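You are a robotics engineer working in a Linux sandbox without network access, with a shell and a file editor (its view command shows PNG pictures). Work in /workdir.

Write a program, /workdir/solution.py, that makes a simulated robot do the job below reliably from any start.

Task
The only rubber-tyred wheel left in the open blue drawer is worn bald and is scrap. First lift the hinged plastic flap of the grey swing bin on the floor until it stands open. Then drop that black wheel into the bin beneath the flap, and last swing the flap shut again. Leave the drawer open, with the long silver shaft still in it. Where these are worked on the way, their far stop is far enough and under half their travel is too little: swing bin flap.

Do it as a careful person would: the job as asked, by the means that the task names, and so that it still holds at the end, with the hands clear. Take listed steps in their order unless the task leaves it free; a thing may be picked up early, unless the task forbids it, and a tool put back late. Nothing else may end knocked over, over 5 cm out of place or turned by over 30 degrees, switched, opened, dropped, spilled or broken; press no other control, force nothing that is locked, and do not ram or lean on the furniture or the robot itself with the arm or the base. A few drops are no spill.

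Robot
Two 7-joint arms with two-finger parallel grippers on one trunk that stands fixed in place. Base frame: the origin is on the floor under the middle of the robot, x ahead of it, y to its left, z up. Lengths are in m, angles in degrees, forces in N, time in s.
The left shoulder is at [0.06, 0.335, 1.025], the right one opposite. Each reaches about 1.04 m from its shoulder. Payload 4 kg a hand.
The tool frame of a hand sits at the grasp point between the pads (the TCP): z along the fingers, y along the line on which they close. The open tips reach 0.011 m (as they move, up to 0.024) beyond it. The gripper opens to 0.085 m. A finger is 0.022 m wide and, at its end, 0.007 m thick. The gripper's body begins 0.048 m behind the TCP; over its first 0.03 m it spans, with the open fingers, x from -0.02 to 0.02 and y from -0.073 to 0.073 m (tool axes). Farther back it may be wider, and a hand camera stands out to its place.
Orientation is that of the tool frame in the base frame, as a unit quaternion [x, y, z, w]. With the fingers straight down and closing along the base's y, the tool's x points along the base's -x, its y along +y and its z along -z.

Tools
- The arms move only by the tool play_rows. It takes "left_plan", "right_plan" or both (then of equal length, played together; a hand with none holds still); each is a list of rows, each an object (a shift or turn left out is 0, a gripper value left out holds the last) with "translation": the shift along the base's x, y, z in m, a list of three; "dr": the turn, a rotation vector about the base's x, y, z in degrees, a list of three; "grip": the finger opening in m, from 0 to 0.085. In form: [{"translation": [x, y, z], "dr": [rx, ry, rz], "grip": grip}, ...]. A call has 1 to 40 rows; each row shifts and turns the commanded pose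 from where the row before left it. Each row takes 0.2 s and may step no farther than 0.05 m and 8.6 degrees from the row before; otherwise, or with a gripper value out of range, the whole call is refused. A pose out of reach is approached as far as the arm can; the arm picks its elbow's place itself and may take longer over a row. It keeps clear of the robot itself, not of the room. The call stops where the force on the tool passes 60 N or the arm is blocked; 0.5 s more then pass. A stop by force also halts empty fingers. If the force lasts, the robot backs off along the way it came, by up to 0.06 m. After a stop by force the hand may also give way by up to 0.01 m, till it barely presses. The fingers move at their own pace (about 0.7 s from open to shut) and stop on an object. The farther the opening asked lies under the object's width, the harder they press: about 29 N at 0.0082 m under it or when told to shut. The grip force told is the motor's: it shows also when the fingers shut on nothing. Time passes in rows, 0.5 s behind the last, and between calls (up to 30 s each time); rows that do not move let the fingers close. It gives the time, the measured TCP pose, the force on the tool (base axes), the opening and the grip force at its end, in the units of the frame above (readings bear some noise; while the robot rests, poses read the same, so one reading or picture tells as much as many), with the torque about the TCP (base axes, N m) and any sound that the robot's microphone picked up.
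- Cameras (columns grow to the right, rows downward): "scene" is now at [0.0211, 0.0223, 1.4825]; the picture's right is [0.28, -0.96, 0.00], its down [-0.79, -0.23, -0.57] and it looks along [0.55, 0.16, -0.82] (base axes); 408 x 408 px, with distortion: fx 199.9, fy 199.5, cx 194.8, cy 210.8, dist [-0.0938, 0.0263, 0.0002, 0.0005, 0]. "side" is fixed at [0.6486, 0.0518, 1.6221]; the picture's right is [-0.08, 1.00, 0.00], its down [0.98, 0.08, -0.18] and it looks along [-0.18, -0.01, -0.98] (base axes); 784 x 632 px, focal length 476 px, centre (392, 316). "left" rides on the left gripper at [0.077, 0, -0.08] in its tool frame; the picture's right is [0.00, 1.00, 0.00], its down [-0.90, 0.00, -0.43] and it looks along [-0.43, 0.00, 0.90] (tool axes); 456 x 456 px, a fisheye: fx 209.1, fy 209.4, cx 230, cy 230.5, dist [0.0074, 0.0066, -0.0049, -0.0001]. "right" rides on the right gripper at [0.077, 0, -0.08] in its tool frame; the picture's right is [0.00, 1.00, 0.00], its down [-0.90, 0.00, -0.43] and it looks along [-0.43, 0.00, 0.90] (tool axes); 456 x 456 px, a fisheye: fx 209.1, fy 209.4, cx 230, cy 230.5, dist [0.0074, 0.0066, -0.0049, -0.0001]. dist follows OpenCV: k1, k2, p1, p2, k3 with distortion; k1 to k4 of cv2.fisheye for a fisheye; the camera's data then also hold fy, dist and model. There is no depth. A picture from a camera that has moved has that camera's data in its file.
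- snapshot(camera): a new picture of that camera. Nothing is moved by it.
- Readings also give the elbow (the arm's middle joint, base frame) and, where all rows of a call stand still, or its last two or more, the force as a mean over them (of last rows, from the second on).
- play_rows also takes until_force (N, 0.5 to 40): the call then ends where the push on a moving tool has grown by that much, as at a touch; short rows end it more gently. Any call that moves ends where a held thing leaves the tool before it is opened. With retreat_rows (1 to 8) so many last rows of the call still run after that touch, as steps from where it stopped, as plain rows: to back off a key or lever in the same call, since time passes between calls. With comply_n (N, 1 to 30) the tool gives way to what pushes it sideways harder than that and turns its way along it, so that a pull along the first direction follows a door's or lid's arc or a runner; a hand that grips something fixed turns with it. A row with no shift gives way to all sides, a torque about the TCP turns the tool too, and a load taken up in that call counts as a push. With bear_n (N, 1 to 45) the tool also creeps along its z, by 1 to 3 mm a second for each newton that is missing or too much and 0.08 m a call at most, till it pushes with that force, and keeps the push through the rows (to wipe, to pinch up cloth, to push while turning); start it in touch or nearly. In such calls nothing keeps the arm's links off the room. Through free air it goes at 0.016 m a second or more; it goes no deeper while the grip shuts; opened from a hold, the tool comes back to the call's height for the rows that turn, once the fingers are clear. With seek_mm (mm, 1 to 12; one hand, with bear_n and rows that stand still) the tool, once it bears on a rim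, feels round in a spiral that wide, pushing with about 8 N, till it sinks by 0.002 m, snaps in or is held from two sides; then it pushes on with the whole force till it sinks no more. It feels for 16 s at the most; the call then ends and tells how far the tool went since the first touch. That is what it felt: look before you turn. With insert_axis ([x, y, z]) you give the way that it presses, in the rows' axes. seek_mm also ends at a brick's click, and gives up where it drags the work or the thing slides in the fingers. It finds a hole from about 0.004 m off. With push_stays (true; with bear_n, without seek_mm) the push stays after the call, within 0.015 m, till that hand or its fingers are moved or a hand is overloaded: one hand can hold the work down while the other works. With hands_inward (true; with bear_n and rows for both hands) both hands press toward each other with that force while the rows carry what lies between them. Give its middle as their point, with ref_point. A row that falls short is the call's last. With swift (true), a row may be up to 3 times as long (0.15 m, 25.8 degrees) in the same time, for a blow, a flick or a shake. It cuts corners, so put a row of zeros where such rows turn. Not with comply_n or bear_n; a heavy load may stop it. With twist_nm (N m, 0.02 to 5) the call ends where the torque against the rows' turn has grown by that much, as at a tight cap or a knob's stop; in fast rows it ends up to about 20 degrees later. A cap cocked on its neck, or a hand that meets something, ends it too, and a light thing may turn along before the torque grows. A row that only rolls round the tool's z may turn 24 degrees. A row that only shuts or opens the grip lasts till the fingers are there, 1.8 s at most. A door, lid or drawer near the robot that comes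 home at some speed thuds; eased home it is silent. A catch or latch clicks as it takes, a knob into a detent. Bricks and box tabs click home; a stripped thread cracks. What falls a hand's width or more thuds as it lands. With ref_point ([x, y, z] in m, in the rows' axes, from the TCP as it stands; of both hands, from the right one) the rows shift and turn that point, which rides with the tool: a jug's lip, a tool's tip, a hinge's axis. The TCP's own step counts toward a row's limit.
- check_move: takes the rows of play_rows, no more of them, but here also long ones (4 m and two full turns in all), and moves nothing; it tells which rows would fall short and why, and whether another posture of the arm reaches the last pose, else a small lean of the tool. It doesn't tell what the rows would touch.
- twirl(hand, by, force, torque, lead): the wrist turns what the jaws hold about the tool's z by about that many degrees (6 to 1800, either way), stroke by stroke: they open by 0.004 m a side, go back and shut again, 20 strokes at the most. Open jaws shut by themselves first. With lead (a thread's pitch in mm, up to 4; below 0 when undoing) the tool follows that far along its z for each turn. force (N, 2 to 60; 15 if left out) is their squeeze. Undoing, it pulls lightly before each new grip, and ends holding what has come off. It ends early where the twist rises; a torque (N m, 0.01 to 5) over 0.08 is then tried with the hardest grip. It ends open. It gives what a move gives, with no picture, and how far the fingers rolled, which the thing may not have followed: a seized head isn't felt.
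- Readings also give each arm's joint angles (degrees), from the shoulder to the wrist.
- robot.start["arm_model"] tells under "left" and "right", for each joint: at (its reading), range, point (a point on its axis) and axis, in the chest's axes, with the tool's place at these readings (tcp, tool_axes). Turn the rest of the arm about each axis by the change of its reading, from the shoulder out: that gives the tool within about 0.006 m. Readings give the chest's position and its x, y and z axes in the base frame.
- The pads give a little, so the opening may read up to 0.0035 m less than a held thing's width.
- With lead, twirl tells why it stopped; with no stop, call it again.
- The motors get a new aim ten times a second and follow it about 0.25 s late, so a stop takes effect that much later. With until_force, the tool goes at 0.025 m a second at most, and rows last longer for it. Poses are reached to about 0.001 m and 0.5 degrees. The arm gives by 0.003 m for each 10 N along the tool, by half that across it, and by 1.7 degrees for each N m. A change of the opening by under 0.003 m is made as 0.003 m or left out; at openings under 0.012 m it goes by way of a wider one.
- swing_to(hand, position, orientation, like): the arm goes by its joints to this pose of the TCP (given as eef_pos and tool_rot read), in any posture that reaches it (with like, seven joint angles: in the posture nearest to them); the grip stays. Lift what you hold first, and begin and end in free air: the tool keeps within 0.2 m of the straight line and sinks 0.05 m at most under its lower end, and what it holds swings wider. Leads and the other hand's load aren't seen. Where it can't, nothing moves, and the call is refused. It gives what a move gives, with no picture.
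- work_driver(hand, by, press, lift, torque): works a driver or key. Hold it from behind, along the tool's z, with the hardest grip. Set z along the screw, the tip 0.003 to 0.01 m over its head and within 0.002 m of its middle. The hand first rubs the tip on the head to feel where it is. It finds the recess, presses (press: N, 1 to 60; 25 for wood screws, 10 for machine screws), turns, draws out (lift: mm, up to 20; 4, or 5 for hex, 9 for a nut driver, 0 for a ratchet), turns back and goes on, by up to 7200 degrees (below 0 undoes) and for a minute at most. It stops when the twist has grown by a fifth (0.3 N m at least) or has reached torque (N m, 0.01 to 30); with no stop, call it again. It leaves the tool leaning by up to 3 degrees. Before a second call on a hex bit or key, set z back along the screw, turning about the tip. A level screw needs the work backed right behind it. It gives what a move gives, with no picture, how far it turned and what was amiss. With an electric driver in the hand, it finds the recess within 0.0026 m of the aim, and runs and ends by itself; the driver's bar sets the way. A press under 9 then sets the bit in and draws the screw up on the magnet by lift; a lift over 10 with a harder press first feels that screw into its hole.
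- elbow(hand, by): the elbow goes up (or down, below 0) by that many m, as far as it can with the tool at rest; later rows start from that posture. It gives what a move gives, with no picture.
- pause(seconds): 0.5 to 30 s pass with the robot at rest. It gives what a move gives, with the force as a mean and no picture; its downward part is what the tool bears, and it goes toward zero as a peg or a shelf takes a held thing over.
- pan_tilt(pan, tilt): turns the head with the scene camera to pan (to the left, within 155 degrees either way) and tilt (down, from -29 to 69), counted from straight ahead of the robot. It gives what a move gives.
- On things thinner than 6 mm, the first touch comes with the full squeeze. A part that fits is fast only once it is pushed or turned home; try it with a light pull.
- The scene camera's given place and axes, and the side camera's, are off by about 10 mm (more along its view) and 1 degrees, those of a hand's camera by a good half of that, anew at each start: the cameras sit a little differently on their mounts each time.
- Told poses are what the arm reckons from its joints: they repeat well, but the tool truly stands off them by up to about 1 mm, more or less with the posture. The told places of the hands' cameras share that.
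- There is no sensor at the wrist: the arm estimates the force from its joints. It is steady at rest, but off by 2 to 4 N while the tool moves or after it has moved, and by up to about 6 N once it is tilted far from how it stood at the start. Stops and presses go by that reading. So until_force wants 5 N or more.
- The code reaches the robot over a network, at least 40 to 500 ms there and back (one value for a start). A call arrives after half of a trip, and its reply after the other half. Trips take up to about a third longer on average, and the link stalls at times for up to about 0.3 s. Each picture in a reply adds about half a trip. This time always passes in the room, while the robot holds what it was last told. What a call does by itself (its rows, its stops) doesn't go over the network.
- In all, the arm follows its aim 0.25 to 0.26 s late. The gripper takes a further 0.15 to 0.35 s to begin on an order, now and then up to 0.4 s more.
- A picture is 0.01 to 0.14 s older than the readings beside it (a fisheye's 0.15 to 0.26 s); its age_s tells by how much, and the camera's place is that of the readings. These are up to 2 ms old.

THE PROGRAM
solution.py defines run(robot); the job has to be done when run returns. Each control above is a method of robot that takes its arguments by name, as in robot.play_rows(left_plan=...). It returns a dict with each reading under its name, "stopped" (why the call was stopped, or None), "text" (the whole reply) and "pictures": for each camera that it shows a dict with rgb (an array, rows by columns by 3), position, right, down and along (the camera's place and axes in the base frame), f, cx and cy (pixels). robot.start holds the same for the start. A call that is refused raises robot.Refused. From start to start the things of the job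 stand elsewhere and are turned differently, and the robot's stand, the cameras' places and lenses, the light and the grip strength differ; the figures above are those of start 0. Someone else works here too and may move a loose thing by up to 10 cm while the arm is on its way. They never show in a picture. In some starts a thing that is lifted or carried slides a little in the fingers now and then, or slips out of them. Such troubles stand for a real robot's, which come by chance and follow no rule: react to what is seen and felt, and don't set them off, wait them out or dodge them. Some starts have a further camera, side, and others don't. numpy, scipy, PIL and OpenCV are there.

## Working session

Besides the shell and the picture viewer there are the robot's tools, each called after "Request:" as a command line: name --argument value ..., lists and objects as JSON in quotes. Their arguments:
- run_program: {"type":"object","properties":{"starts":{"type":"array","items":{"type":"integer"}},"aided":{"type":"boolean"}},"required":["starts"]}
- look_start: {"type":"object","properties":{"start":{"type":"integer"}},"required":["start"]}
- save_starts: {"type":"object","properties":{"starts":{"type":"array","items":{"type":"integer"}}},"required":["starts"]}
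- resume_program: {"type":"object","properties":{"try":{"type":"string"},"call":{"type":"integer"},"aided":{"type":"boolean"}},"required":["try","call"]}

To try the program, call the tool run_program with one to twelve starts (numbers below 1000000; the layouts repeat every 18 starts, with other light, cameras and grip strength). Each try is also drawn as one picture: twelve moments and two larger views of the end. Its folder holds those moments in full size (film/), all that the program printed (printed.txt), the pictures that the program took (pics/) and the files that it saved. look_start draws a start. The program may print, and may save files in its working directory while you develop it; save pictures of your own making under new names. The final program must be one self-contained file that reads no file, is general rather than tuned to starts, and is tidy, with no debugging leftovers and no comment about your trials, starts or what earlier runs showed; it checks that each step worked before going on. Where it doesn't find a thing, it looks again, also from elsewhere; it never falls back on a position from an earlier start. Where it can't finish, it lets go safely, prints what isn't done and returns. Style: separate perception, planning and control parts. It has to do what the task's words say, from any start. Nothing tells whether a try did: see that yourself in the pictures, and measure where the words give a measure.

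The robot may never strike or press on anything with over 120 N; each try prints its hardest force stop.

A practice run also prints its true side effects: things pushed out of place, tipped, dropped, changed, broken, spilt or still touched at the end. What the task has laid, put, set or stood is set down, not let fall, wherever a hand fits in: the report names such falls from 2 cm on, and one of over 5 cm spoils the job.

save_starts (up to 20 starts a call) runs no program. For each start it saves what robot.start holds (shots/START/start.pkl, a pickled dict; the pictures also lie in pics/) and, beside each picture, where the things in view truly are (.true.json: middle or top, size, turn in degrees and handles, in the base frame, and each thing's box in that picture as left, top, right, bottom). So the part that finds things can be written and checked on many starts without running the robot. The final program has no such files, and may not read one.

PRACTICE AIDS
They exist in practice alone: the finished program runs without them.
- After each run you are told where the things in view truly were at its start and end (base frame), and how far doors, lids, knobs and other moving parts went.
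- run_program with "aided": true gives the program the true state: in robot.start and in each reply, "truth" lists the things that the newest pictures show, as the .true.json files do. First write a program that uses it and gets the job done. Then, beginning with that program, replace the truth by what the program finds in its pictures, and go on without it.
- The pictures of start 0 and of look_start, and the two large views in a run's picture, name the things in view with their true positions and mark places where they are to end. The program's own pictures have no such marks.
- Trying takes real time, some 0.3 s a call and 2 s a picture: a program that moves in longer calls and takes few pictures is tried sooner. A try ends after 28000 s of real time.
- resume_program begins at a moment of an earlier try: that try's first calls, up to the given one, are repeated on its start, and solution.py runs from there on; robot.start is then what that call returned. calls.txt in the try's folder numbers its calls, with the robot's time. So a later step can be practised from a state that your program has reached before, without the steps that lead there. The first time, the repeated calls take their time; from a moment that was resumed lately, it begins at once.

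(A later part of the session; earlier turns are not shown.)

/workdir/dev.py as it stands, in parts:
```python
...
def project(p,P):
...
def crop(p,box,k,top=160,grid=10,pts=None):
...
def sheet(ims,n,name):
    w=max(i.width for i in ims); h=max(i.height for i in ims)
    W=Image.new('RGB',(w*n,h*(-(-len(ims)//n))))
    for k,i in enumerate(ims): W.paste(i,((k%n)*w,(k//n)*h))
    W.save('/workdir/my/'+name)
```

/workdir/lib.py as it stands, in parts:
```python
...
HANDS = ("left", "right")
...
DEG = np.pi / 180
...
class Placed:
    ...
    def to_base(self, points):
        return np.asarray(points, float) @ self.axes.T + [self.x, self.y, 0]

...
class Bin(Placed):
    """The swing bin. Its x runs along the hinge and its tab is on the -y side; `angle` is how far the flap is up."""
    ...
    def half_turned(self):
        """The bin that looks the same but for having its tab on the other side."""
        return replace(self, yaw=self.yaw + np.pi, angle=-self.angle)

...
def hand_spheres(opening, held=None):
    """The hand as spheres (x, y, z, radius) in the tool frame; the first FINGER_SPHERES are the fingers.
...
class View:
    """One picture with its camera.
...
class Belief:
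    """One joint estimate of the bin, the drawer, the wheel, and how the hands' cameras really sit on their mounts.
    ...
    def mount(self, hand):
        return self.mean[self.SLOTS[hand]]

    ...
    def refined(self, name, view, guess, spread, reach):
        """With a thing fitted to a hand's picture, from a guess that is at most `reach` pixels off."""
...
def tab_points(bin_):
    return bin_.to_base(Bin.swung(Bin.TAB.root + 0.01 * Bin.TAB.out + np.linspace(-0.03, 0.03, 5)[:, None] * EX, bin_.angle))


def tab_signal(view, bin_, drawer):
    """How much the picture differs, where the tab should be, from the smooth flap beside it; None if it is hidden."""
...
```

Request:
run_program --starts '[13,14,15,16,17]' --aided true

```text
start 13: the program ran to its end; ended at 347 s after 150 calls; force stops 0; side effects: none; picture: runs/009_start13/film.png
truly, at the start (base frame, m): swing bin flap middle [0.634, 0.435, 0.456], turned to 0.0 degrees (shut 0.0, open -62.0); bald wheel middle [0.745, -0.185, 0.702], turned -152.0 degrees; swing bin middle [0.635, 0.433, 0.249], turned -143.0 degrees
truly, at the end (base frame, m): swing bin flap middle [0.635, 0.434, 0.456], turned to -0.6 degrees (shut 0.0, open -62.0); bald wheel middle [0.571, 0.357, 0.039], turned -18.0 degrees; swing bin middle [0.637, 0.432, 0.249], turned -143.0 degrees
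truly, parts that move: swing bin flap turns from 0 (shut) to -62 (open) degrees: 0 at the start, -62 to 0.4 on the way, -0.6 at the end; wheel drawer slides from 0 (shut) to 400 (open) mm: 300 at the start, 300 to 300 on the way, 300 at the end; module two wheel turns from 0 (shut) to 360 (open) degrees: -0 at the start, -0 to -0 on the way, -0 at the end; module two steering fork turns from 0 (shut) to 360 (open) degrees: 172 at the start, 172 to 172 on the way, 172 at the end
 -1.],goal=None)
  locate_drawer[20] Drawer(0.6445,-0.0970,0.3,0.278) 99/111 0.4s
  locate_wheel[20] Wheel[ 0.747 -0.185] 60/60 ERR [1.853 0.011 0.5  ] 0.2s
  clutter 97 (array([ 0.704, -0.327]), array([0.931, 0.082])) [0.79, 0.005, 0.695]
t=243.8 cpu=45 approach Plan(right,floor,op=0.085,cost=2.83,p=[ 0.747 -0.185  0.799],lean=0,q=[14. 69.  9. 32. -9. 79. 21.],goal=None)
  locate_wheel[21] Wheel[ 0.745 -0.185] 57/60 ERR [-0.183 -0.39   0.5  ] 0.2s
  clutter 159 (array([ 0.708, -0.317]), array([0.93 , 0.047])) [0.79, 0.005, 0.695]
    rows right n=20  open=0.0851 F=[-1.4, -0.3, 0.8] p=[0.7449, -0.1854, 0.7086]
    rows right n=1 0.055 open=0.0704 F=[-0.9, -1.9, 2.2] p=[0.7451, -0.1857, 0.7094]
    rows right n=9  open=0.0704 F=[-1.6, 0.2, -0.4] p=[0.7443, -0.1848, 0.7988]
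t=261.9 cpu=46 approach Plan(right,None,op=0.085,cost=1.94,p=[0.61  0.333 0.585],lean=55,q=[ 58.  92.  15.  52.  -9. -17. -11.],goal=None)
    path right 4 len 97
  follow_bin[22] Bin(0.6359,0.4346,217.4,a=60.1) 52/57 ERR -1.1 2.6 yaw 0.1 true angle -62.0 0.1s
    rows right n=9  open=0.0704 F=[-2.2, 0.4, -0.6] p=[0.6215, 0.3443, 0.5134]
    rows right n=1 0.085 open=0.0851 F=[-2.0, 0.1, 0.4] p=[0.6216, 0.3449, 0.5143]
    TEXT play_rows heard: thud
    rows right n=5  open=0.0851 F=[-0.4, 1.8, -0.6] p=[0.6107, 0.3326, 0.5845]
t=282.7 cpu=48 approach Plan(left,None,op=0.085,cost=2.33,p=[0.571 0.444 0.716],lean=9,q=[-15.  50.  -2. 101.  -0.  21.  30.],goal=None)
    path right 3 len 132
  locate_bin[23] Bin(0.6363,0.4333,217.3,a=61.2) 96/99 ERR -0.7 1.3 yaw -0.0 true angle -61.9 3.2s
Done: drop the wheel into the bin.
t=302.2 cpu=57 approach Plan(left,flap,op=0.0,cost=0.06,p=[0.609 0.455 0.616],lean=10,q=[-16.  65.  -3.  91.  -1.  15.  16.],goal=-2.0)
    rows left n=1 0.0 open=0.0 F=[-1.0, -1.2, -0.7] p=[0.5705, 0.4443, 0.716]
  follow_bin[24] Bin(0.6356,0.4331,217.5,a=61.4) 76/79 ERR -1.4 1.1 yaw 0.1 true angle -61.9 0.1s
    rows left n=15  open=0.0 F=[-2.4, -1.3, -1.2] p=[0.6136, 0.4591, 0.5553]
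    rows left n=18  open=0.0 F=[-1.0, 1.2, -0.2] p=[0.5925, 0.4862, 0.4935]
    rows left n=9  open=0.0 F=[-0.9, -0.9, -0.4] p=[0.5799, 0.4931, 0.5514]
t=329.1 cpu=59 approach Plan(left,None,op=0.085,cost=0.05,p=[0.582 0.427 0.708],lean=9,q=[-15.  52.  -5.  99.   8.  21.  20.],goal=None)
    rows left n=1 0.085 open=0.0851 F=[-1.8, -1.1, -1.0] p=[0.5818, 0.4276, 0.7075]
  locate_bin[25] Bin(0.6363,0.4331,216.8,a=0.4) 149/154 ERR -0.7 1.1 yaw -0.5 true angle -0.6 3.1s
Done: swing the flap shut.

start 14: the program ran to its end; ended at 227 s after 89 calls; force stops 0; side effects: none; picture: runs/009_start14/film.png
truly, at the start (base frame, m): swing bin flap middle [0.443, 0.436, 0.456], turned to 0.0 degrees (shut 0.0, open -62.0); bald wheel middle [0.76, -0.127, 0.702], turned 99.0 degrees; swing bin middle [0.445, 0.435, 0.249], turned -130.0 degrees; hex shaft middle [0.74, 0.005, 0.695], turned -90.0 degrees
truly, at the end (base frame, m): swing bin flap middle [0.445, 0.436, 0.456], turned to 0.6 degrees (shut 0.0, open -62.0); bald wheel middle [0.377, 0.425, 0.017], turned -3.0 degrees; swing bin middle [0.447, 0.434, 0.249], turned -129.0 degrees
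truly, parts that move: swing bin flap turns from 0 (shut) to -62 (open) degrees: 0 at the start, -62 to 0.6 on the way, 0.6 at the end; wheel drawer slides from 0 (shut) to 400 (open) mm: 300 at the start, 300 to 300 on the way, 300 at the end
p=0.085,cost=0.13,p=[ 0.689 -0.14   0.98 ],lean=12,q=[11. 44. -5. 55. -3. 71. 16.],goal=None)
  locate_drawer[9] Drawer(0.5948,-0.0934,0.1,0.259) 90/106 0.4s
  locate_wheel[9] Wheel[ 0.76  -0.124] 51/60 ERR [0.273 2.501 0.5  ] 0.2s
  clutter 50 (array([0.68 , 0.006]), array([0.8  , 0.011])) [0.74, 0.005, 0.695]
t=114.8 cpu=23 approach Plan(left,floor,op=0.085,cost=0.50,p=[ 0.74  -0.113  0.797],lean=30,q=[36. 64.  6. 54. -6. 33. -1.],goal=None)
  locate_wheel[10] Wheel[ 0.759 -0.126] 40/60 ERR [-0.596  1.123  0.5  ] 0.2s
  clutter 0  [0.74, 0.005, 0.695]
    rows left n=20  open=0.0852 F=[-1.2, -0.9, 3.3] p=[0.7583, -0.1267, 0.7127]
    rows left n=1 0.055 open=0.07 F=[0.1, 0.4, 3.5] p=[0.7583, -0.1265, 0.7126]
    rows left n=10  open=0.07 F=[0.5, 0.0, 2.1] p=[0.7392, -0.114, 0.7958]
t=142.0 cpu=25 approach Plan(left,None,op=0.085,cost=0.11,p=[0.504 0.393 0.597],lean=15,q=[-2. 68.  5. 87.  1. 39. 18.],goal=None)
    path left 4 len 68
  follow_bin[11] Bin(0.4458,0.4346,230.8,a=62.0) 58/65 ERR -1.2 0.6 yaw 0.1 true angle -62.0 0.1s
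    rows left n=19  open=0.07 F=[-1.2, 0.1, -1.7] p=[0.5001, 0.3959, 0.428]
    rows left n=1 0.085 open=0.0852 F=[-1.1, 0.1, -0.7] p=[0.5, 0.3958, 0.4279]
    TEXT play_rows heard: thud
    rows left n=12  open=0.0852 F=[-1.5, 0.8, -1.0] p=[0.506, 0.3913, 0.5975]
t=167.5 cpu=27 approach Plan(left,None,op=0.085,cost=2.41,p=[0.504 0.415 0.718],lean=19,q=[ -2.  56.   5.  87.   6.  55. 149.],goal=None)
  locate_bin[12] Bin(0.4445,0.4351,230.6,a=60.5) 97/103 ERR -2.5 1.1 yaw -0.1 true angle -61.9 3.5s
Done: drop the wheel into the bin.
t=180.4 cpu=34 approach Plan(left,flap,op=0.0,cost=0.14,p=[0.436 0.476 0.611],lean=25,q=[-43.  71. -20.  89.  10.  45. 143.],goal=-2.0)
    rows left n=1 0.0 open=0.0 F=[-1.7, 1.0, 0.1] p=[0.5045, 0.4151, 0.7181]
  follow_bin[13] Bin(0.4463,0.4350,230.7,a=61.4) 52/58 ERR -0.7 1.0 yaw -0.0 true angle -61.9 0.1s
    rows left n=14  open=0.0 F=[-0.7, 0.6, -0.6] p=[0.4223, 0.4611, 0.5555]
    rows left n=18  open=0.0 F=[-0.6, 2.2, -0.6] p=[0.3971, 0.4814, 0.4913]
    TEXT play_rows heard: thud
    rows left n=9  open=0.0 F=[0.5, 0.2, 0.4] p=[0.4026, 0.5046, 0.5473]
t=205.1 cpu=36 approach Plan(left,None,op=0.085,cost=0.05,p=[0.47  0.499 0.712],lean=15,q=[-39.  55. -18.  93.   8.  46. 141.],goal=None)
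    rows left n=1 0.085 open=0.0852 F=[-3.5, -0.5, 1.5] p=[0.4702, 0.4994, 0.7122]
  locate_bin[14] Bin(0.4452,0.4341,230.3,a=-1.1) 146/153 ERR -1.8 0.1 yaw -0.4 true angle 0.6 3.6s
Done: swing the flap shut.

start 15: the program ran to its end; ended at 395 s after 209 calls; force stops 0; side effects: none; picture: runs/009_start15/film.png
truly, at the start (base frame, m): swing bin flap middle [0.633, 0.318, 0.456], turned to 0.0 degrees (shut 0.0, open -62.0); bald wheel middle [0.836, -0.133, 0.702], turned -3.0 degrees; swing bin middle [0.634, 0.316, 0.249], turned -139.0 degrees
truly, at the end (base frame, m): swing bin flap middle [0.633, 0.318, 0.456], turned to 0.0 degrees (shut 0.0, open -62.0); bald wheel middle [0.836, -0.133, 0.702], turned -3.0 degrees; swing bin middle [0.634, 0.316, 0.249], turned -139.0 degrees
truly, parts that move: swing bin flap turns from 0 (shut) to -62 (open) degrees: 0 at the start, 0 to 0 on the way, 0 at the end; wheel drawer slides from 0 (shut) to 400 (open) mm: 300 at the start, 300 to 300 on the way, 300 at the end
[0.29  0.637 0.658],lean=40,q=[ -10.   68.   27.  103.   11.   37. -135.],goal=None)
  OFF by 0.0006 m, 4.0 deg
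  locate_bin[30] None 0.5s
t=275.5 cpu=61 approach Plan(left,None,op=0.085,cost=0.84,p=[0.273 0.757 0.766],lean=26,q=[ -44.   56.   16.   80.    5.   65. -111.],goal=None)
  locate_bin[31] None 0.5s
t=297.6 cpu=63 approach Plan(left,None,op=0.085,cost=0.12,p=[0.586 0.293 0.722],lean=8,q=[ 5. 50.  1. 99.  1. 24. -5.],goal=None)
  locate_bin[34] Bin(0.6328,0.3160,40.6,a=0.0) 148/154 ERR -1.2 0.0 yaw -180.0 true angle 0.0 0.5s
  tab signals [[0.0418, 0.0658]] None
t=307.4 cpu=65 approach Plan(left,None,op=0.085,cost=1.37,p=[0.575 0.207 0.707],lean=21,q=[ 35.  55.  15.  97.  19.  26. 150.],goal=None)
    path left 4 len 156
  OFF by 0.0008 m, 3.4 deg
  locate_bin[35] Bin(0.6356,0.3160,40.8,a=0.1) 134/154 ERR 1.6 -0.0 yaw -179.7 true angle 0.0 0.5s
  tab signals [[0.0418, 0.0658], [0.0474, 0.0293]] None
t=323.3 cpu=68 approach Plan(left,None,op=0.085,cost=1.66,p=[0.587 0.456 0.667],lean=37,q=[-48.  73. -28.  78. -12.  45. 152.],goal=None)
    path left 3 len 83
  locate_bin[36] Bin(0.6353,0.3167,40.9,a=-0.4) 130/139 ERR 1.3 0.7 yaw -179.7 true angle 0.0 0.4s
  tab signals [[0.0418, 0.0658], [0.0474, 0.0293], [0.0819, 0.1251]] None
t=333.6 cpu=70 approach Plan(left,None,op=0.085,cost=1.87,p=[0.656 0.462 0.75 ],lean=30,q=[-28.  71.  -9.  47. -17.  79.  57.],goal=None)
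  locate_bin[37] Bin(0.6325,0.3170,40.9,a=0.6) 150/154 ERR -1.5 1.0 yaw -179.6 true angle 0.0 0.5s
  tab signals [[0.0418, 0.0658], [0.0474, 0.0293], [0.0819, 0.1251], [0.1268, 0.0631]] None
t=343.9 cpu=72 approach Plan(right,None,op=0.085,cost=0.10,p=[ 0.599 -0.528  0.713],lean=9,q=[-18.  54.   2.  90.   1.  27.   3.],goal=None)
  locate_bin[38] None 0.5s
t=354.9 cpu=74 approach Plan(right,None,op=0.085,cost=0.46,p=[ 0.576 -0.587  0.707],lean=16,q=[ -42.   57.  -12.   88.   -9.   29. -107.],goal=None)
  OFF by 0.0002 m, 4.5 deg
  locate_bin[39] None 0.5s
t=366.6 cpu=76 approach Plan(right,None,op=0.085,cost=0.87,p=[ 0.638 -0.589  0.785],lean=4,q=[-30.  60.  -9.  57.   4.  65. -67.],goal=None)
  locate_bin[40] None 0.5s
t=373.1 cpu=78 approach Plan(right,None,op=0.085,cost=0.97,p=[ 0.642 -0.443  0.769],lean=20,q=[   7.   57.   16.   73.    8.   53. -154.],goal=None)
  OFF by 0.0008 m, 3.3 deg
  locate_bin[41] None 0.4s
Stopped, as the bin and the tab of its flap are not to be seen. Not done: find the drawer and the bin; lift the flap open; drop the wheel into the bin; swing the flap shut.

start 16: the program ran to its end; ended at 627 s after 222 calls; force stops 0; side effects: none; picture: runs/009_start16/film.png
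truly, at the start (base frame, m): swing bin flap middle [0.726, 0.151, 0.456], turned to 0.0 degrees (shut 0.0, open -62.0); bald wheel middle [0.771, -0.245, 0.702], turned 141.0 degrees; swing bin middle [0.726, 0.153, 0.249], turned 6.0 degrees; wheel drawer middle [0.805, -0.095, 0.71], slid to 0.3 (shut 0.0, open 0.4); hex shaft middle [0.74, 0.005, 0.695], turned -90.0 degrees
truly, at the end (base frame, m): swing bin flap middle [0.726, 0.151, 0.456], turned to -0.4 degrees (shut 0.0, open -62.0); bald wheel middle [0.797, 0.097, 0.033], turned 95.0 degrees; swing bin middle [0.726, 0.153, 0.249], turned 6.0 degrees
truly, parts that move: swing bin flap turns from 0 (shut) to -62 (open) degrees: 0 at the start, -62 to 0 on the way, -0.4 at the end; wheel drawer slides from 0 (shut) to 400 (open) mm: 300 at the start, 300 to 300 on the way, 300 at the end; hex key drawer slides from 0 (shut) to 400 (open) mm: 0 at the start, 0 to 0 on the way, 0 at the end; module two wheel turns from 0 (shut) to 360 (open) degrees: -0 at the start, -0 to -0 on the way, -0 at the end; module two steering fork turns from 0 (shut) to 360 (open) degrees: 172 at the start, 172 to 172 on the way, 172 at the end; gear drawer slides from 0 (shut) to 400 (open) mm: 0 at the start, 0 to 0 on the way, 0 at the end
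4 -1.3 yaw -0.3 true angle -61.9 3.1s
Done: drop the wheel into the bin.
t=376.7 cpu=105 approach Plan(right,flap,op=0.0,cost=3.02,p=[0.575 0.071 0.588],lean=65,q=[ 44.  90.  -8.  95. 154.  73.   6.],goal=17.0)
    rows right n=1 0.0 open=0.0 F=[0.7, -1.2, -0.3] p=[0.2798, -0.5899, 1.0534]
    path right 5 len 169
  follow_bin[17] None 0.1s
t=410.6 cpu=111 approach Plan(left,None,op=0.085,cost=2.66,p=[0.678 0.257 0.684],lean=30,q=[-22.  68. -27.  79. -10.  29.  19.],goal=None)
    path right 5 len 174
  locate_bin[18] Bin(0.7259,0.1510,6.0,a=61.5) 100/104 ERR -0.1 -2.0 yaw -0.3 true angle -61.9 3.1s
t=438.3 cpu=123 approach Plan(right,flap,op=0.0,cost=3.06,p=[0.573 0.072 0.588],lean=65,q=[ 44.  90.  -8.  96. 153.  73.   5.],goal=17.0)
    path right 5 len 174
  follow_bin[19] None 0.1s
    rows right n=14  open=0.0 F=[2.8, -2.9, 0.4] p=[0.6169, 0.0829, 0.5554]
    rows right n=18  open=0.0 F=[0.7, -1.7, -0.4] p=[0.6188, 0.0529, 0.5002]
    rows right n=9  open=0.0 F=[1.9, -1.6, -1.8] p=[0.5778, 0.0313, 0.5322]
t=481.0 cpu=128 approach Plan(left,None,op=0.085,cost=1.50,p=[0.736 0.267 0.683],lean=27,q=[-12.  79. -19.  42. -10.  64. 103.],goal=None)
    path right 4 len 158
    path left 3 len 103
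  locate_bin[20] Bin(0.7243,0.1539,5.4,a=18.8) 104/115 ERR -1.7 0.9 yaw -0.9 true angle -18.1 3.3s
t=504.7 cpu=136 approach Plan(right,flap,op=0.0,cost=0.57,p=[0.589 0.022 0.544],lean=55,q=[ 37.  89.  10.  98.   9. -63.  80.],goal=-3.0)
    path left 4 len 103
    path right 5 len 166
  follow_bin[21] None 0.1s
t=537.5 cpu=140 approach Plan(left,None,op=0.085,cost=1.65,p=[0.671 0.256 0.683],lean=27,q=[-21.  67. -28.  84.  -0.  23.  72.],goal=None)
    path right 5 len 150
  locate_bin[22] Bin(0.7254,0.1517,6.2,a=18.2) 99/104 ERR -0.6 -1.3 yaw -0.1 true angle -18.1 3.1s
t=562.4 cpu=147 approach Plan(right,flap,op=0.0,cost=0.57,p=[0.591 0.018 0.543],lean=55,q=[ 36.  89.   9.  98.  10. -63.  81.],goal=-3.0)
    path right 4 len 168
  follow_bin[23] None 0.1s
    rows right n=14  open=0.0 F=[1.6, -3.4, -2.0] p=[0.6216, 0.0509, 0.5036]
    rows right n=10  open=0.0 F=[-0.6, -2.1, 0.4] p=[0.6218, 0.0496, 0.4747]
    rows right n=9  open=0.0 F=[-0.4, -0.7, -1.6] p=[0.5919, 0.0153, 0.5109]
t=598.1 cpu=151 approach Plan(left,None,op=0.085,cost=0.26,p=[0.72  0.244 0.696],lean=20,q=[ -5.  70.  -8.  56. -15.  54.  40.],goal=None)
    path right 4 len 145
  locate_bin[24] Bin(0.7250,0.1521,5.9,a=0.2) 132/151 ERR -1.0 -0.9 yaw -0.4 true angle -0.4 3.1s
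Done: swing the flap shut.

start 17: the program ran to its end; ended at 268 s after 109 calls; force stops 0; side effects: none; picture: runs/009_start17/film.png
truly, at the start (base frame, m): swing bin flap middle [0.503, 0.366, 0.456], turned to 0.0 degrees (shut 0.0, open -62.0); bald wheel middle [0.705, -0.322, 0.702], turned -45.0 degrees; swing bin middle [0.504, 0.368, 0.249], turned -36.0 degrees; hex shaft middle [0.74, -0.095, 0.695], turned -90.0 degrees; wheel drawer middle [0.805, -0.195, 0.71], slid to 0.3 (shut 0.0, open 0.4)
truly, at the end (base frame, m): swing bin flap middle [0.504, 0.367, 0.456], turned to 1.3 degrees (shut 0.0, open -62.0); bald wheel middle [0.525, 0.407, 0.017], turned 2.0 degrees; swing bin middle [0.505, 0.368, 0.249], turned -36.0 degrees
truly, parts that move: swing bin flap turns from 0 (shut) to -62 (open) degrees: 0 at the start, -62 to 1.3 on the way, 1.3 at the end; wheel drawer slides from 0 (shut) to 400 (open) mm: 300 at the start, 300 to 300 on the way, 300 at the end; module two wheel turns from 0 (shut) to 360 (open) degrees: -0 at the start, -0 to -0 on the way, -0 at the end; module two steering fork turns from 0 (shut) to 360 (open) degrees: 172 at the start, 172 to 172 on the way, 172 at the end; gear drawer slides from 0 (shut) to 400 (open) mm: 0 at the start, 0 to 0 on the way, 0 at the end
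wer[11] Drawer(0.5946,-0.1948,-0.1,0.279) 99/106 0.3s
  locate_wheel[11] Wheel[ 0.776 -0.297] 51/60 ERR [ 2.083 -0.69   0.5  ] 0.2s
  clutter 108 (array([ 0.665, -0.427]), array([ 0.885, -0.006])) [0.74, -0.095, 0.695]
t=148.1 cpu=33 approach Plan(left,floor,op=0.085,cost=2.93,p=[ 0.748 -0.273  0.784],lean=52,q=[43. 74.  4. 49. -7.  5.  3.],goal=None)
    path left 5 len 94
  locate_wheel[12] Wheel[ 0.774 -0.296] 39/60 ERR [-0.303 -0.112  0.5  ] 0.2s
  clutter 37 (array([ 0.654, -0.396]), array([ 0.875, -0.112])) [0.74, -0.095, 0.695]
    rows left n=19  open=0.0853 F=[1.0, -0.7, -1.4] p=[0.7727, -0.2959, 0.7114]
    rows left n=1 0.055 open=0.07 F=[0.0, -0.4, 1.8] p=[0.773, -0.2959, 0.7129]
    rows left n=9  open=0.07 F=[1.4, -2.2, 0.3] p=[0.7448, -0.2733, 0.7831]
t=180.4 cpu=35 approach Plan(left,None,op=0.085,cost=0.10,p=[0.548 0.42  0.596],lean=0,q=[ -9.  65.   3.  93.  -8.  21. -13.],goal=None)
    path left 6 len 72
  follow_bin[13] Bin(0.5042,0.3673,323.3,a=62.0) 49/60 ERR 0.2 -0.7 yaw -0.6 true angle -61.2 0.1s
    rows left n=19  open=0.07 F=[-2.0, -0.8, -0.8] p=[0.5466, 0.421, 0.4269]
    rows left n=1 0.085 open=0.0848 F=[-2.0, -1.1, 0.5] p=[0.5465, 0.4209, 0.4269]
    TEXT play_rows heard: thud
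    rows left n=12  open=0.0848 F=[-0.8, -0.9, 0.6] p=[0.5462, 0.4203, 0.5959]
t=210.9 cpu=38 approach Plan(left,None,op=0.085,cost=2.43,p=[0.534 0.372 0.815],lean=5,q=[ -1.  41.   9.  94. -10.  50. -16.],goal=None)
  locate_bin[14] Bin(0.5031,0.3673,323.9,a=60.0) 87/106 ERR -1.9 -0.7 yaw 0.0 true angle -61.0 3.3s
Done: drop the wheel into the bin.
t=217.6 cpu=47 approach Plan(left,flap,op=0.0,cost=0.12,p=[0.494 0.337 0.615],lean=10,q=[  9.  63.   9.  99.  -4.  27. -51.],goal=-2.0)
    rows left n=1 0.0 open=0.0 F=[0.1, 0.2, -0.4] p=[0.5341, 0.3716, 0.8148]
  follow_bin[15] Bin(0.5033,0.3663,324.0,a=60.7) 74/89 ERR -1.7 -1.7 yaw 0.0 true angle -61.0 0.1s
    rows left n=15  open=0.0 F=[-0.6, 1.2, 0.8] p=[0.4847, 0.3374, 0.5549]
    rows left n=18  open=0.0 F=[-0.6, -0.3, 1.6] p=[0.4662, 0.3103, 0.4935]
    TEXT play_rows heard: thud
    rows left n=9  open=0.0 F=[-1.6, 0.3, -0.5] p=[0.4676, 0.299, 0.5516]
t=245.1 cpu=49 approach Plan(left,None,op=0.085,cost=0.09,p=[0.524 0.309 0.732],lean=12,q=[  16.   50.   10.   98.    4.   39. -102.],goal=None)
    rows left n=1 0.085 open=0.0853 F=[-1.9, 0.2, -0.2] p=[0.5241, 0.3092, 0.7323]
  locate_bin[16] Bin(0.5032,0.3668,324.3,a=-1.4) 131/154 ERR -1.8 -1.2 yaw 0.4 true angle 1.3 3.3s
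Done: swing the flap shut.
```

```bash
cd /workdir; cat dev.py; cat > logs.py <<'EOF'
import pickle, glob, re, numpy as np, importlib, sys
import lib
from lib import *
class U(pickle.Unpickler):
    def find_class(self, module, name):
        if name in ('Bin','Drawer','Wheel'): return getattr(lib, name)
        return super().find_class(module, name)
def load(run):
    return U(open(f'/workdir/runs/{run}/log.pkl','rb')).load()
def runs(pattern='*'):
    return sorted([p.split('/')[-2] for p in glob.glob(f'/workdir/runs/{pattern}/log.pkl')])
def view_of(e):
    if e['name'] not in HANDS: return View(e['name'], e['picture'])
    return View(e['name'], e['picture'], e['mount'], e['tool'], hand_spheres(e['opening'], e['held']))
def true_bin(e):
    f = e['truth'].get('swing bin flap')
    if f is None: return None
    return Bin(f['pivot'][0], f['pivot'][1], np.arctan2(f['axis'][1], f['axis'][0]), -np.radians(f['now']))
def belief_of(call):
    return Belief(call[1], call[2], call[3])
EOF
python - <<'EOF'
from logs import *
L=load('009_start15'); e=L[4]; print(e['truth'].keys()); print(e['truth']['swing bin flap']); print(e['truth']['swing bin']); print(e['calls'][0][0], e['calls'][0][4]); print(e['picture'].keys())
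EOF
```

```text
import pickle,json,glob,numpy as np,cv2
from PIL import Image, ImageDraw
def unit(v):
    v=np.asarray(v,float); return v/np.linalg.norm(v)
def axes(p): return np.column_stack([p['right'],p['down'],p['along']])
def project(p,P):
    Q=(np.asarray(P,float)-p['position'])@axes(p)
    x,y,z=Q[...,0],Q[...,1],Q[...,2]
    m=p.get('model')
    if m=='fisheye':
        r=np.hypot(x,y); t=np.arctan2(r,z); k=p['dist']; t2=t*t
        s=t*(1+t2*(k[0]+t2*(k[1]+t2*(k[2]+t2*k[3]))))/np.maximum(r,1e-9); a,b=x*s,y*s
    else:
        a,b=x/z,y/z
        if m=='radial':
            k1,k2,p1,p2,k3=p['dist']; r2=a*a+b*b; s=1+r2*(k1+r2*(k2+r2*k3))
            a,b=a*s+2*p1*a*b+p2*(r2+2*a*a),b*s+p1*(r2+2*b*b)+2*p2*a*b
    return np.stack([p['cx']+p['f']*a,p['cy']+p.get('fy',p['f'])*b],-1)
def ray(p,uv):
    uv=np.asarray(uv,float); a=(uv[...,0]-p['cx'])/p['f']; b=(uv[...,1]-p['cy'])/p.get('fy',p['f'])
    if p.get('model')=='fisheye':
        rd=np.hypot(a,b); t=rd.copy(); k=p['dist']
        for _ in range(8):
            t2=t*t; t=rd/(1+t2*(k[0]+t2*(k[1]+t2*(k[2]+t2*k[3]))))
        s=np.sin(t)/np.maximum(rd,1e-9); d=np.stack([a*s,b*s,np.cos(t)],-1)
    else:
        x,y=a,b
        if p.get('model')=='radial':
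            k1,k2,p1,p2,k3=p['dist']
            for _ in range(15):
                r2=x*x+y*y; s=1+r2*(k1+r2*(k2+r2*k3)); x,y=(a-2*p1*x*y-p2*(r2+2*x*x))/s,(b-p1*(r2+2*y*y)-2*p2*x*y)/s
        d=np.stack([x,y,np.ones_like(x)],-1); d/=np.linalg.norm(d,axis=-1,keepdims=True)
    return d@axes(p).T
def tri(obs):
    A=np.zeros((3,3)); b=np.zeros(3)
    for p,uv in obs:
        d=ray(p,uv); M=np.eye(3)-np.outer(d,d); A+=M; b+=M@p['position']
    P=np.linalg.solve(A,b)
    return P,[float(np.round(np.linalg.norm(project(p,P)-uv),1)) for p,uv in obs]
def truth(i):
    T={}
    for f in glob.glob(f'/workdir/shots/{i}/pics/*.true.json'):
        for t in json.load(open(f))['things']: T[t['name']]=t
    return T
def start(i): return pickle.load(open(f'/workdir/shots/{i}/start.pkl','rb'))
def bright(a,top=160,g=.8): return (255*np.clip(a.astype(float)/top,0,1)**g).astype(np.uint8)
def crop(p,box,k,top=160,grid=10,pts=None):
    im=Image.fromarray(bright(p['rgb'],top)).crop(box); im=im.resize((im.width*k,im.height*k),Image.BICUBIC); d=ImageDraw.Draw(im)
    if grid:
        for x in range(-(-box[0]//grid)*grid,box[2],grid):
            X=(x-box[0]+.5)*k; d.line([X,0,X,6],fill=(255,255,0)); d.text((X-8,7),str(x),fill=(255,255,0))
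        for y in range(-(-box[1]//grid)*grid,box[3],grid):
            Y=(y-box[1]+.5)*k; d.line([0,Y,6,Y],fill=(255,255,0)); d.text((8,Y-5),str(y),fill=(255,255,0))
    if pts is not None:
        for u,v in project(p,pts):
            X,Y=(u-box[0]+.5)*k,(v-box[1]+.5)*k; d.ellipse([X-1,Y-1,X+1,Y+1],fill=(255,0,0))
    return im
def sheet(ims,n,name):
    w=max(i.width for i in ims); h=max(i.height for i in ims)
    W=Image.new('RGB',(w*n,h*(-(-len(ims)//n))))
    for k,i in enumerate(ims): W.paste(i,((k%n)*w,(k//n)*h))
    W.save('/workdir/my/'+name)
dict_keys(['swing bin flap', 'bald wheel', 'swing bin', 'wheel drawer', 'hex shaft'])
{'name': 'swing bin flap', 'centre': [0.633, 0.318, 0.456], 'handles': [[0.572, 0.387, 0.451]], 'moves': 'turns', 'axis': [-0.76, -0.65, 0.0], 'pivot': [0.634, 0.316, 0.484], 'now': 0.0, 'shut_open': [0.0, -62.0]}
{'name': 'swing bin', 'centre': [0.634, 0.316, 0.249], 'size': [0.32, 0.26, 0.497], 'yaw': -139.0, 'tilt': 0, 'foot_top_z': [0.0, 0.497]}
locate_bin ([0.0],)
dict_keys(['position', 'right', 'down', 'along', 'f', 'cx', 'cy', 'fy', 'dist', 'model', 'age_s', 'rgb'])
```

```bash
cd /workdir; cat > tabs.py <<'EOF'
from logs import *
from dev import *
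import pickle
data=[]
for r in runs():
    for k,e in enumerate(load(r)):
        tb=true_bin(e)
        for c in e.get('calls',[]):
            if c[0]=='locate_bin' and tb is not None and abs(tb.angle)<0.05:
                v=view_of(e); b=belief_of(c)
                b0=b['bin']
                if np.hypot(b0.x-tb.x,b0.y-tb.y)>.06: continue
                fit=b.refined('bin',v,tb,[0.008,0.008,3*DEG,4*DEG],6)
                data.append((r,k,e,fit))
pickle.dump(data,open('tabdata.pkl','wb')); print(len(data))
EOF
python tabs.py; cat > tabs2.py <<'EOF'
from logs import *
from dev import *
data=pickle.load(open('tabdata.pkl','rb'))
ims=[]
for r,k,e,fit in data:
    if not r.endswith(('start15','start7')): continue
    v=View(e['name'],e['picture'],fit.mount(e['name']),e['tool'],hand_spheres(e['opening'],e['held']))
    b=fit['bin']
    c=v.project(b.to_base([0,0,0.45])).astype(int)
    box=(c[0]-100,c[1]-100,c[0]+100,c[1]+100)
    im=crop(e['picture'],box,2,top=130,grid=0); d=ImageDraw.Draw(im)
    s=[tab_signal(v,x,fit['drawer']) for x in (b,b.half_turned())]
    d.text((2,2),f'{r} {k} '+' '.join('-' if x is None else f'{x:.3f}' for x in s),fill=(255,255,0))
    u=(v.project(tab_points(b)[2])-box[:2]+.5)*2; d.ellipse([u[0]-1,u[1]-1,u[0]+1,u[1]+1],fill=(255,0,0))
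    ims.append(im)
print(len(ims)); sheet(ims[:20],4,'tabs.png')
EOF
python tabs2.py
```

```text
76
27
```

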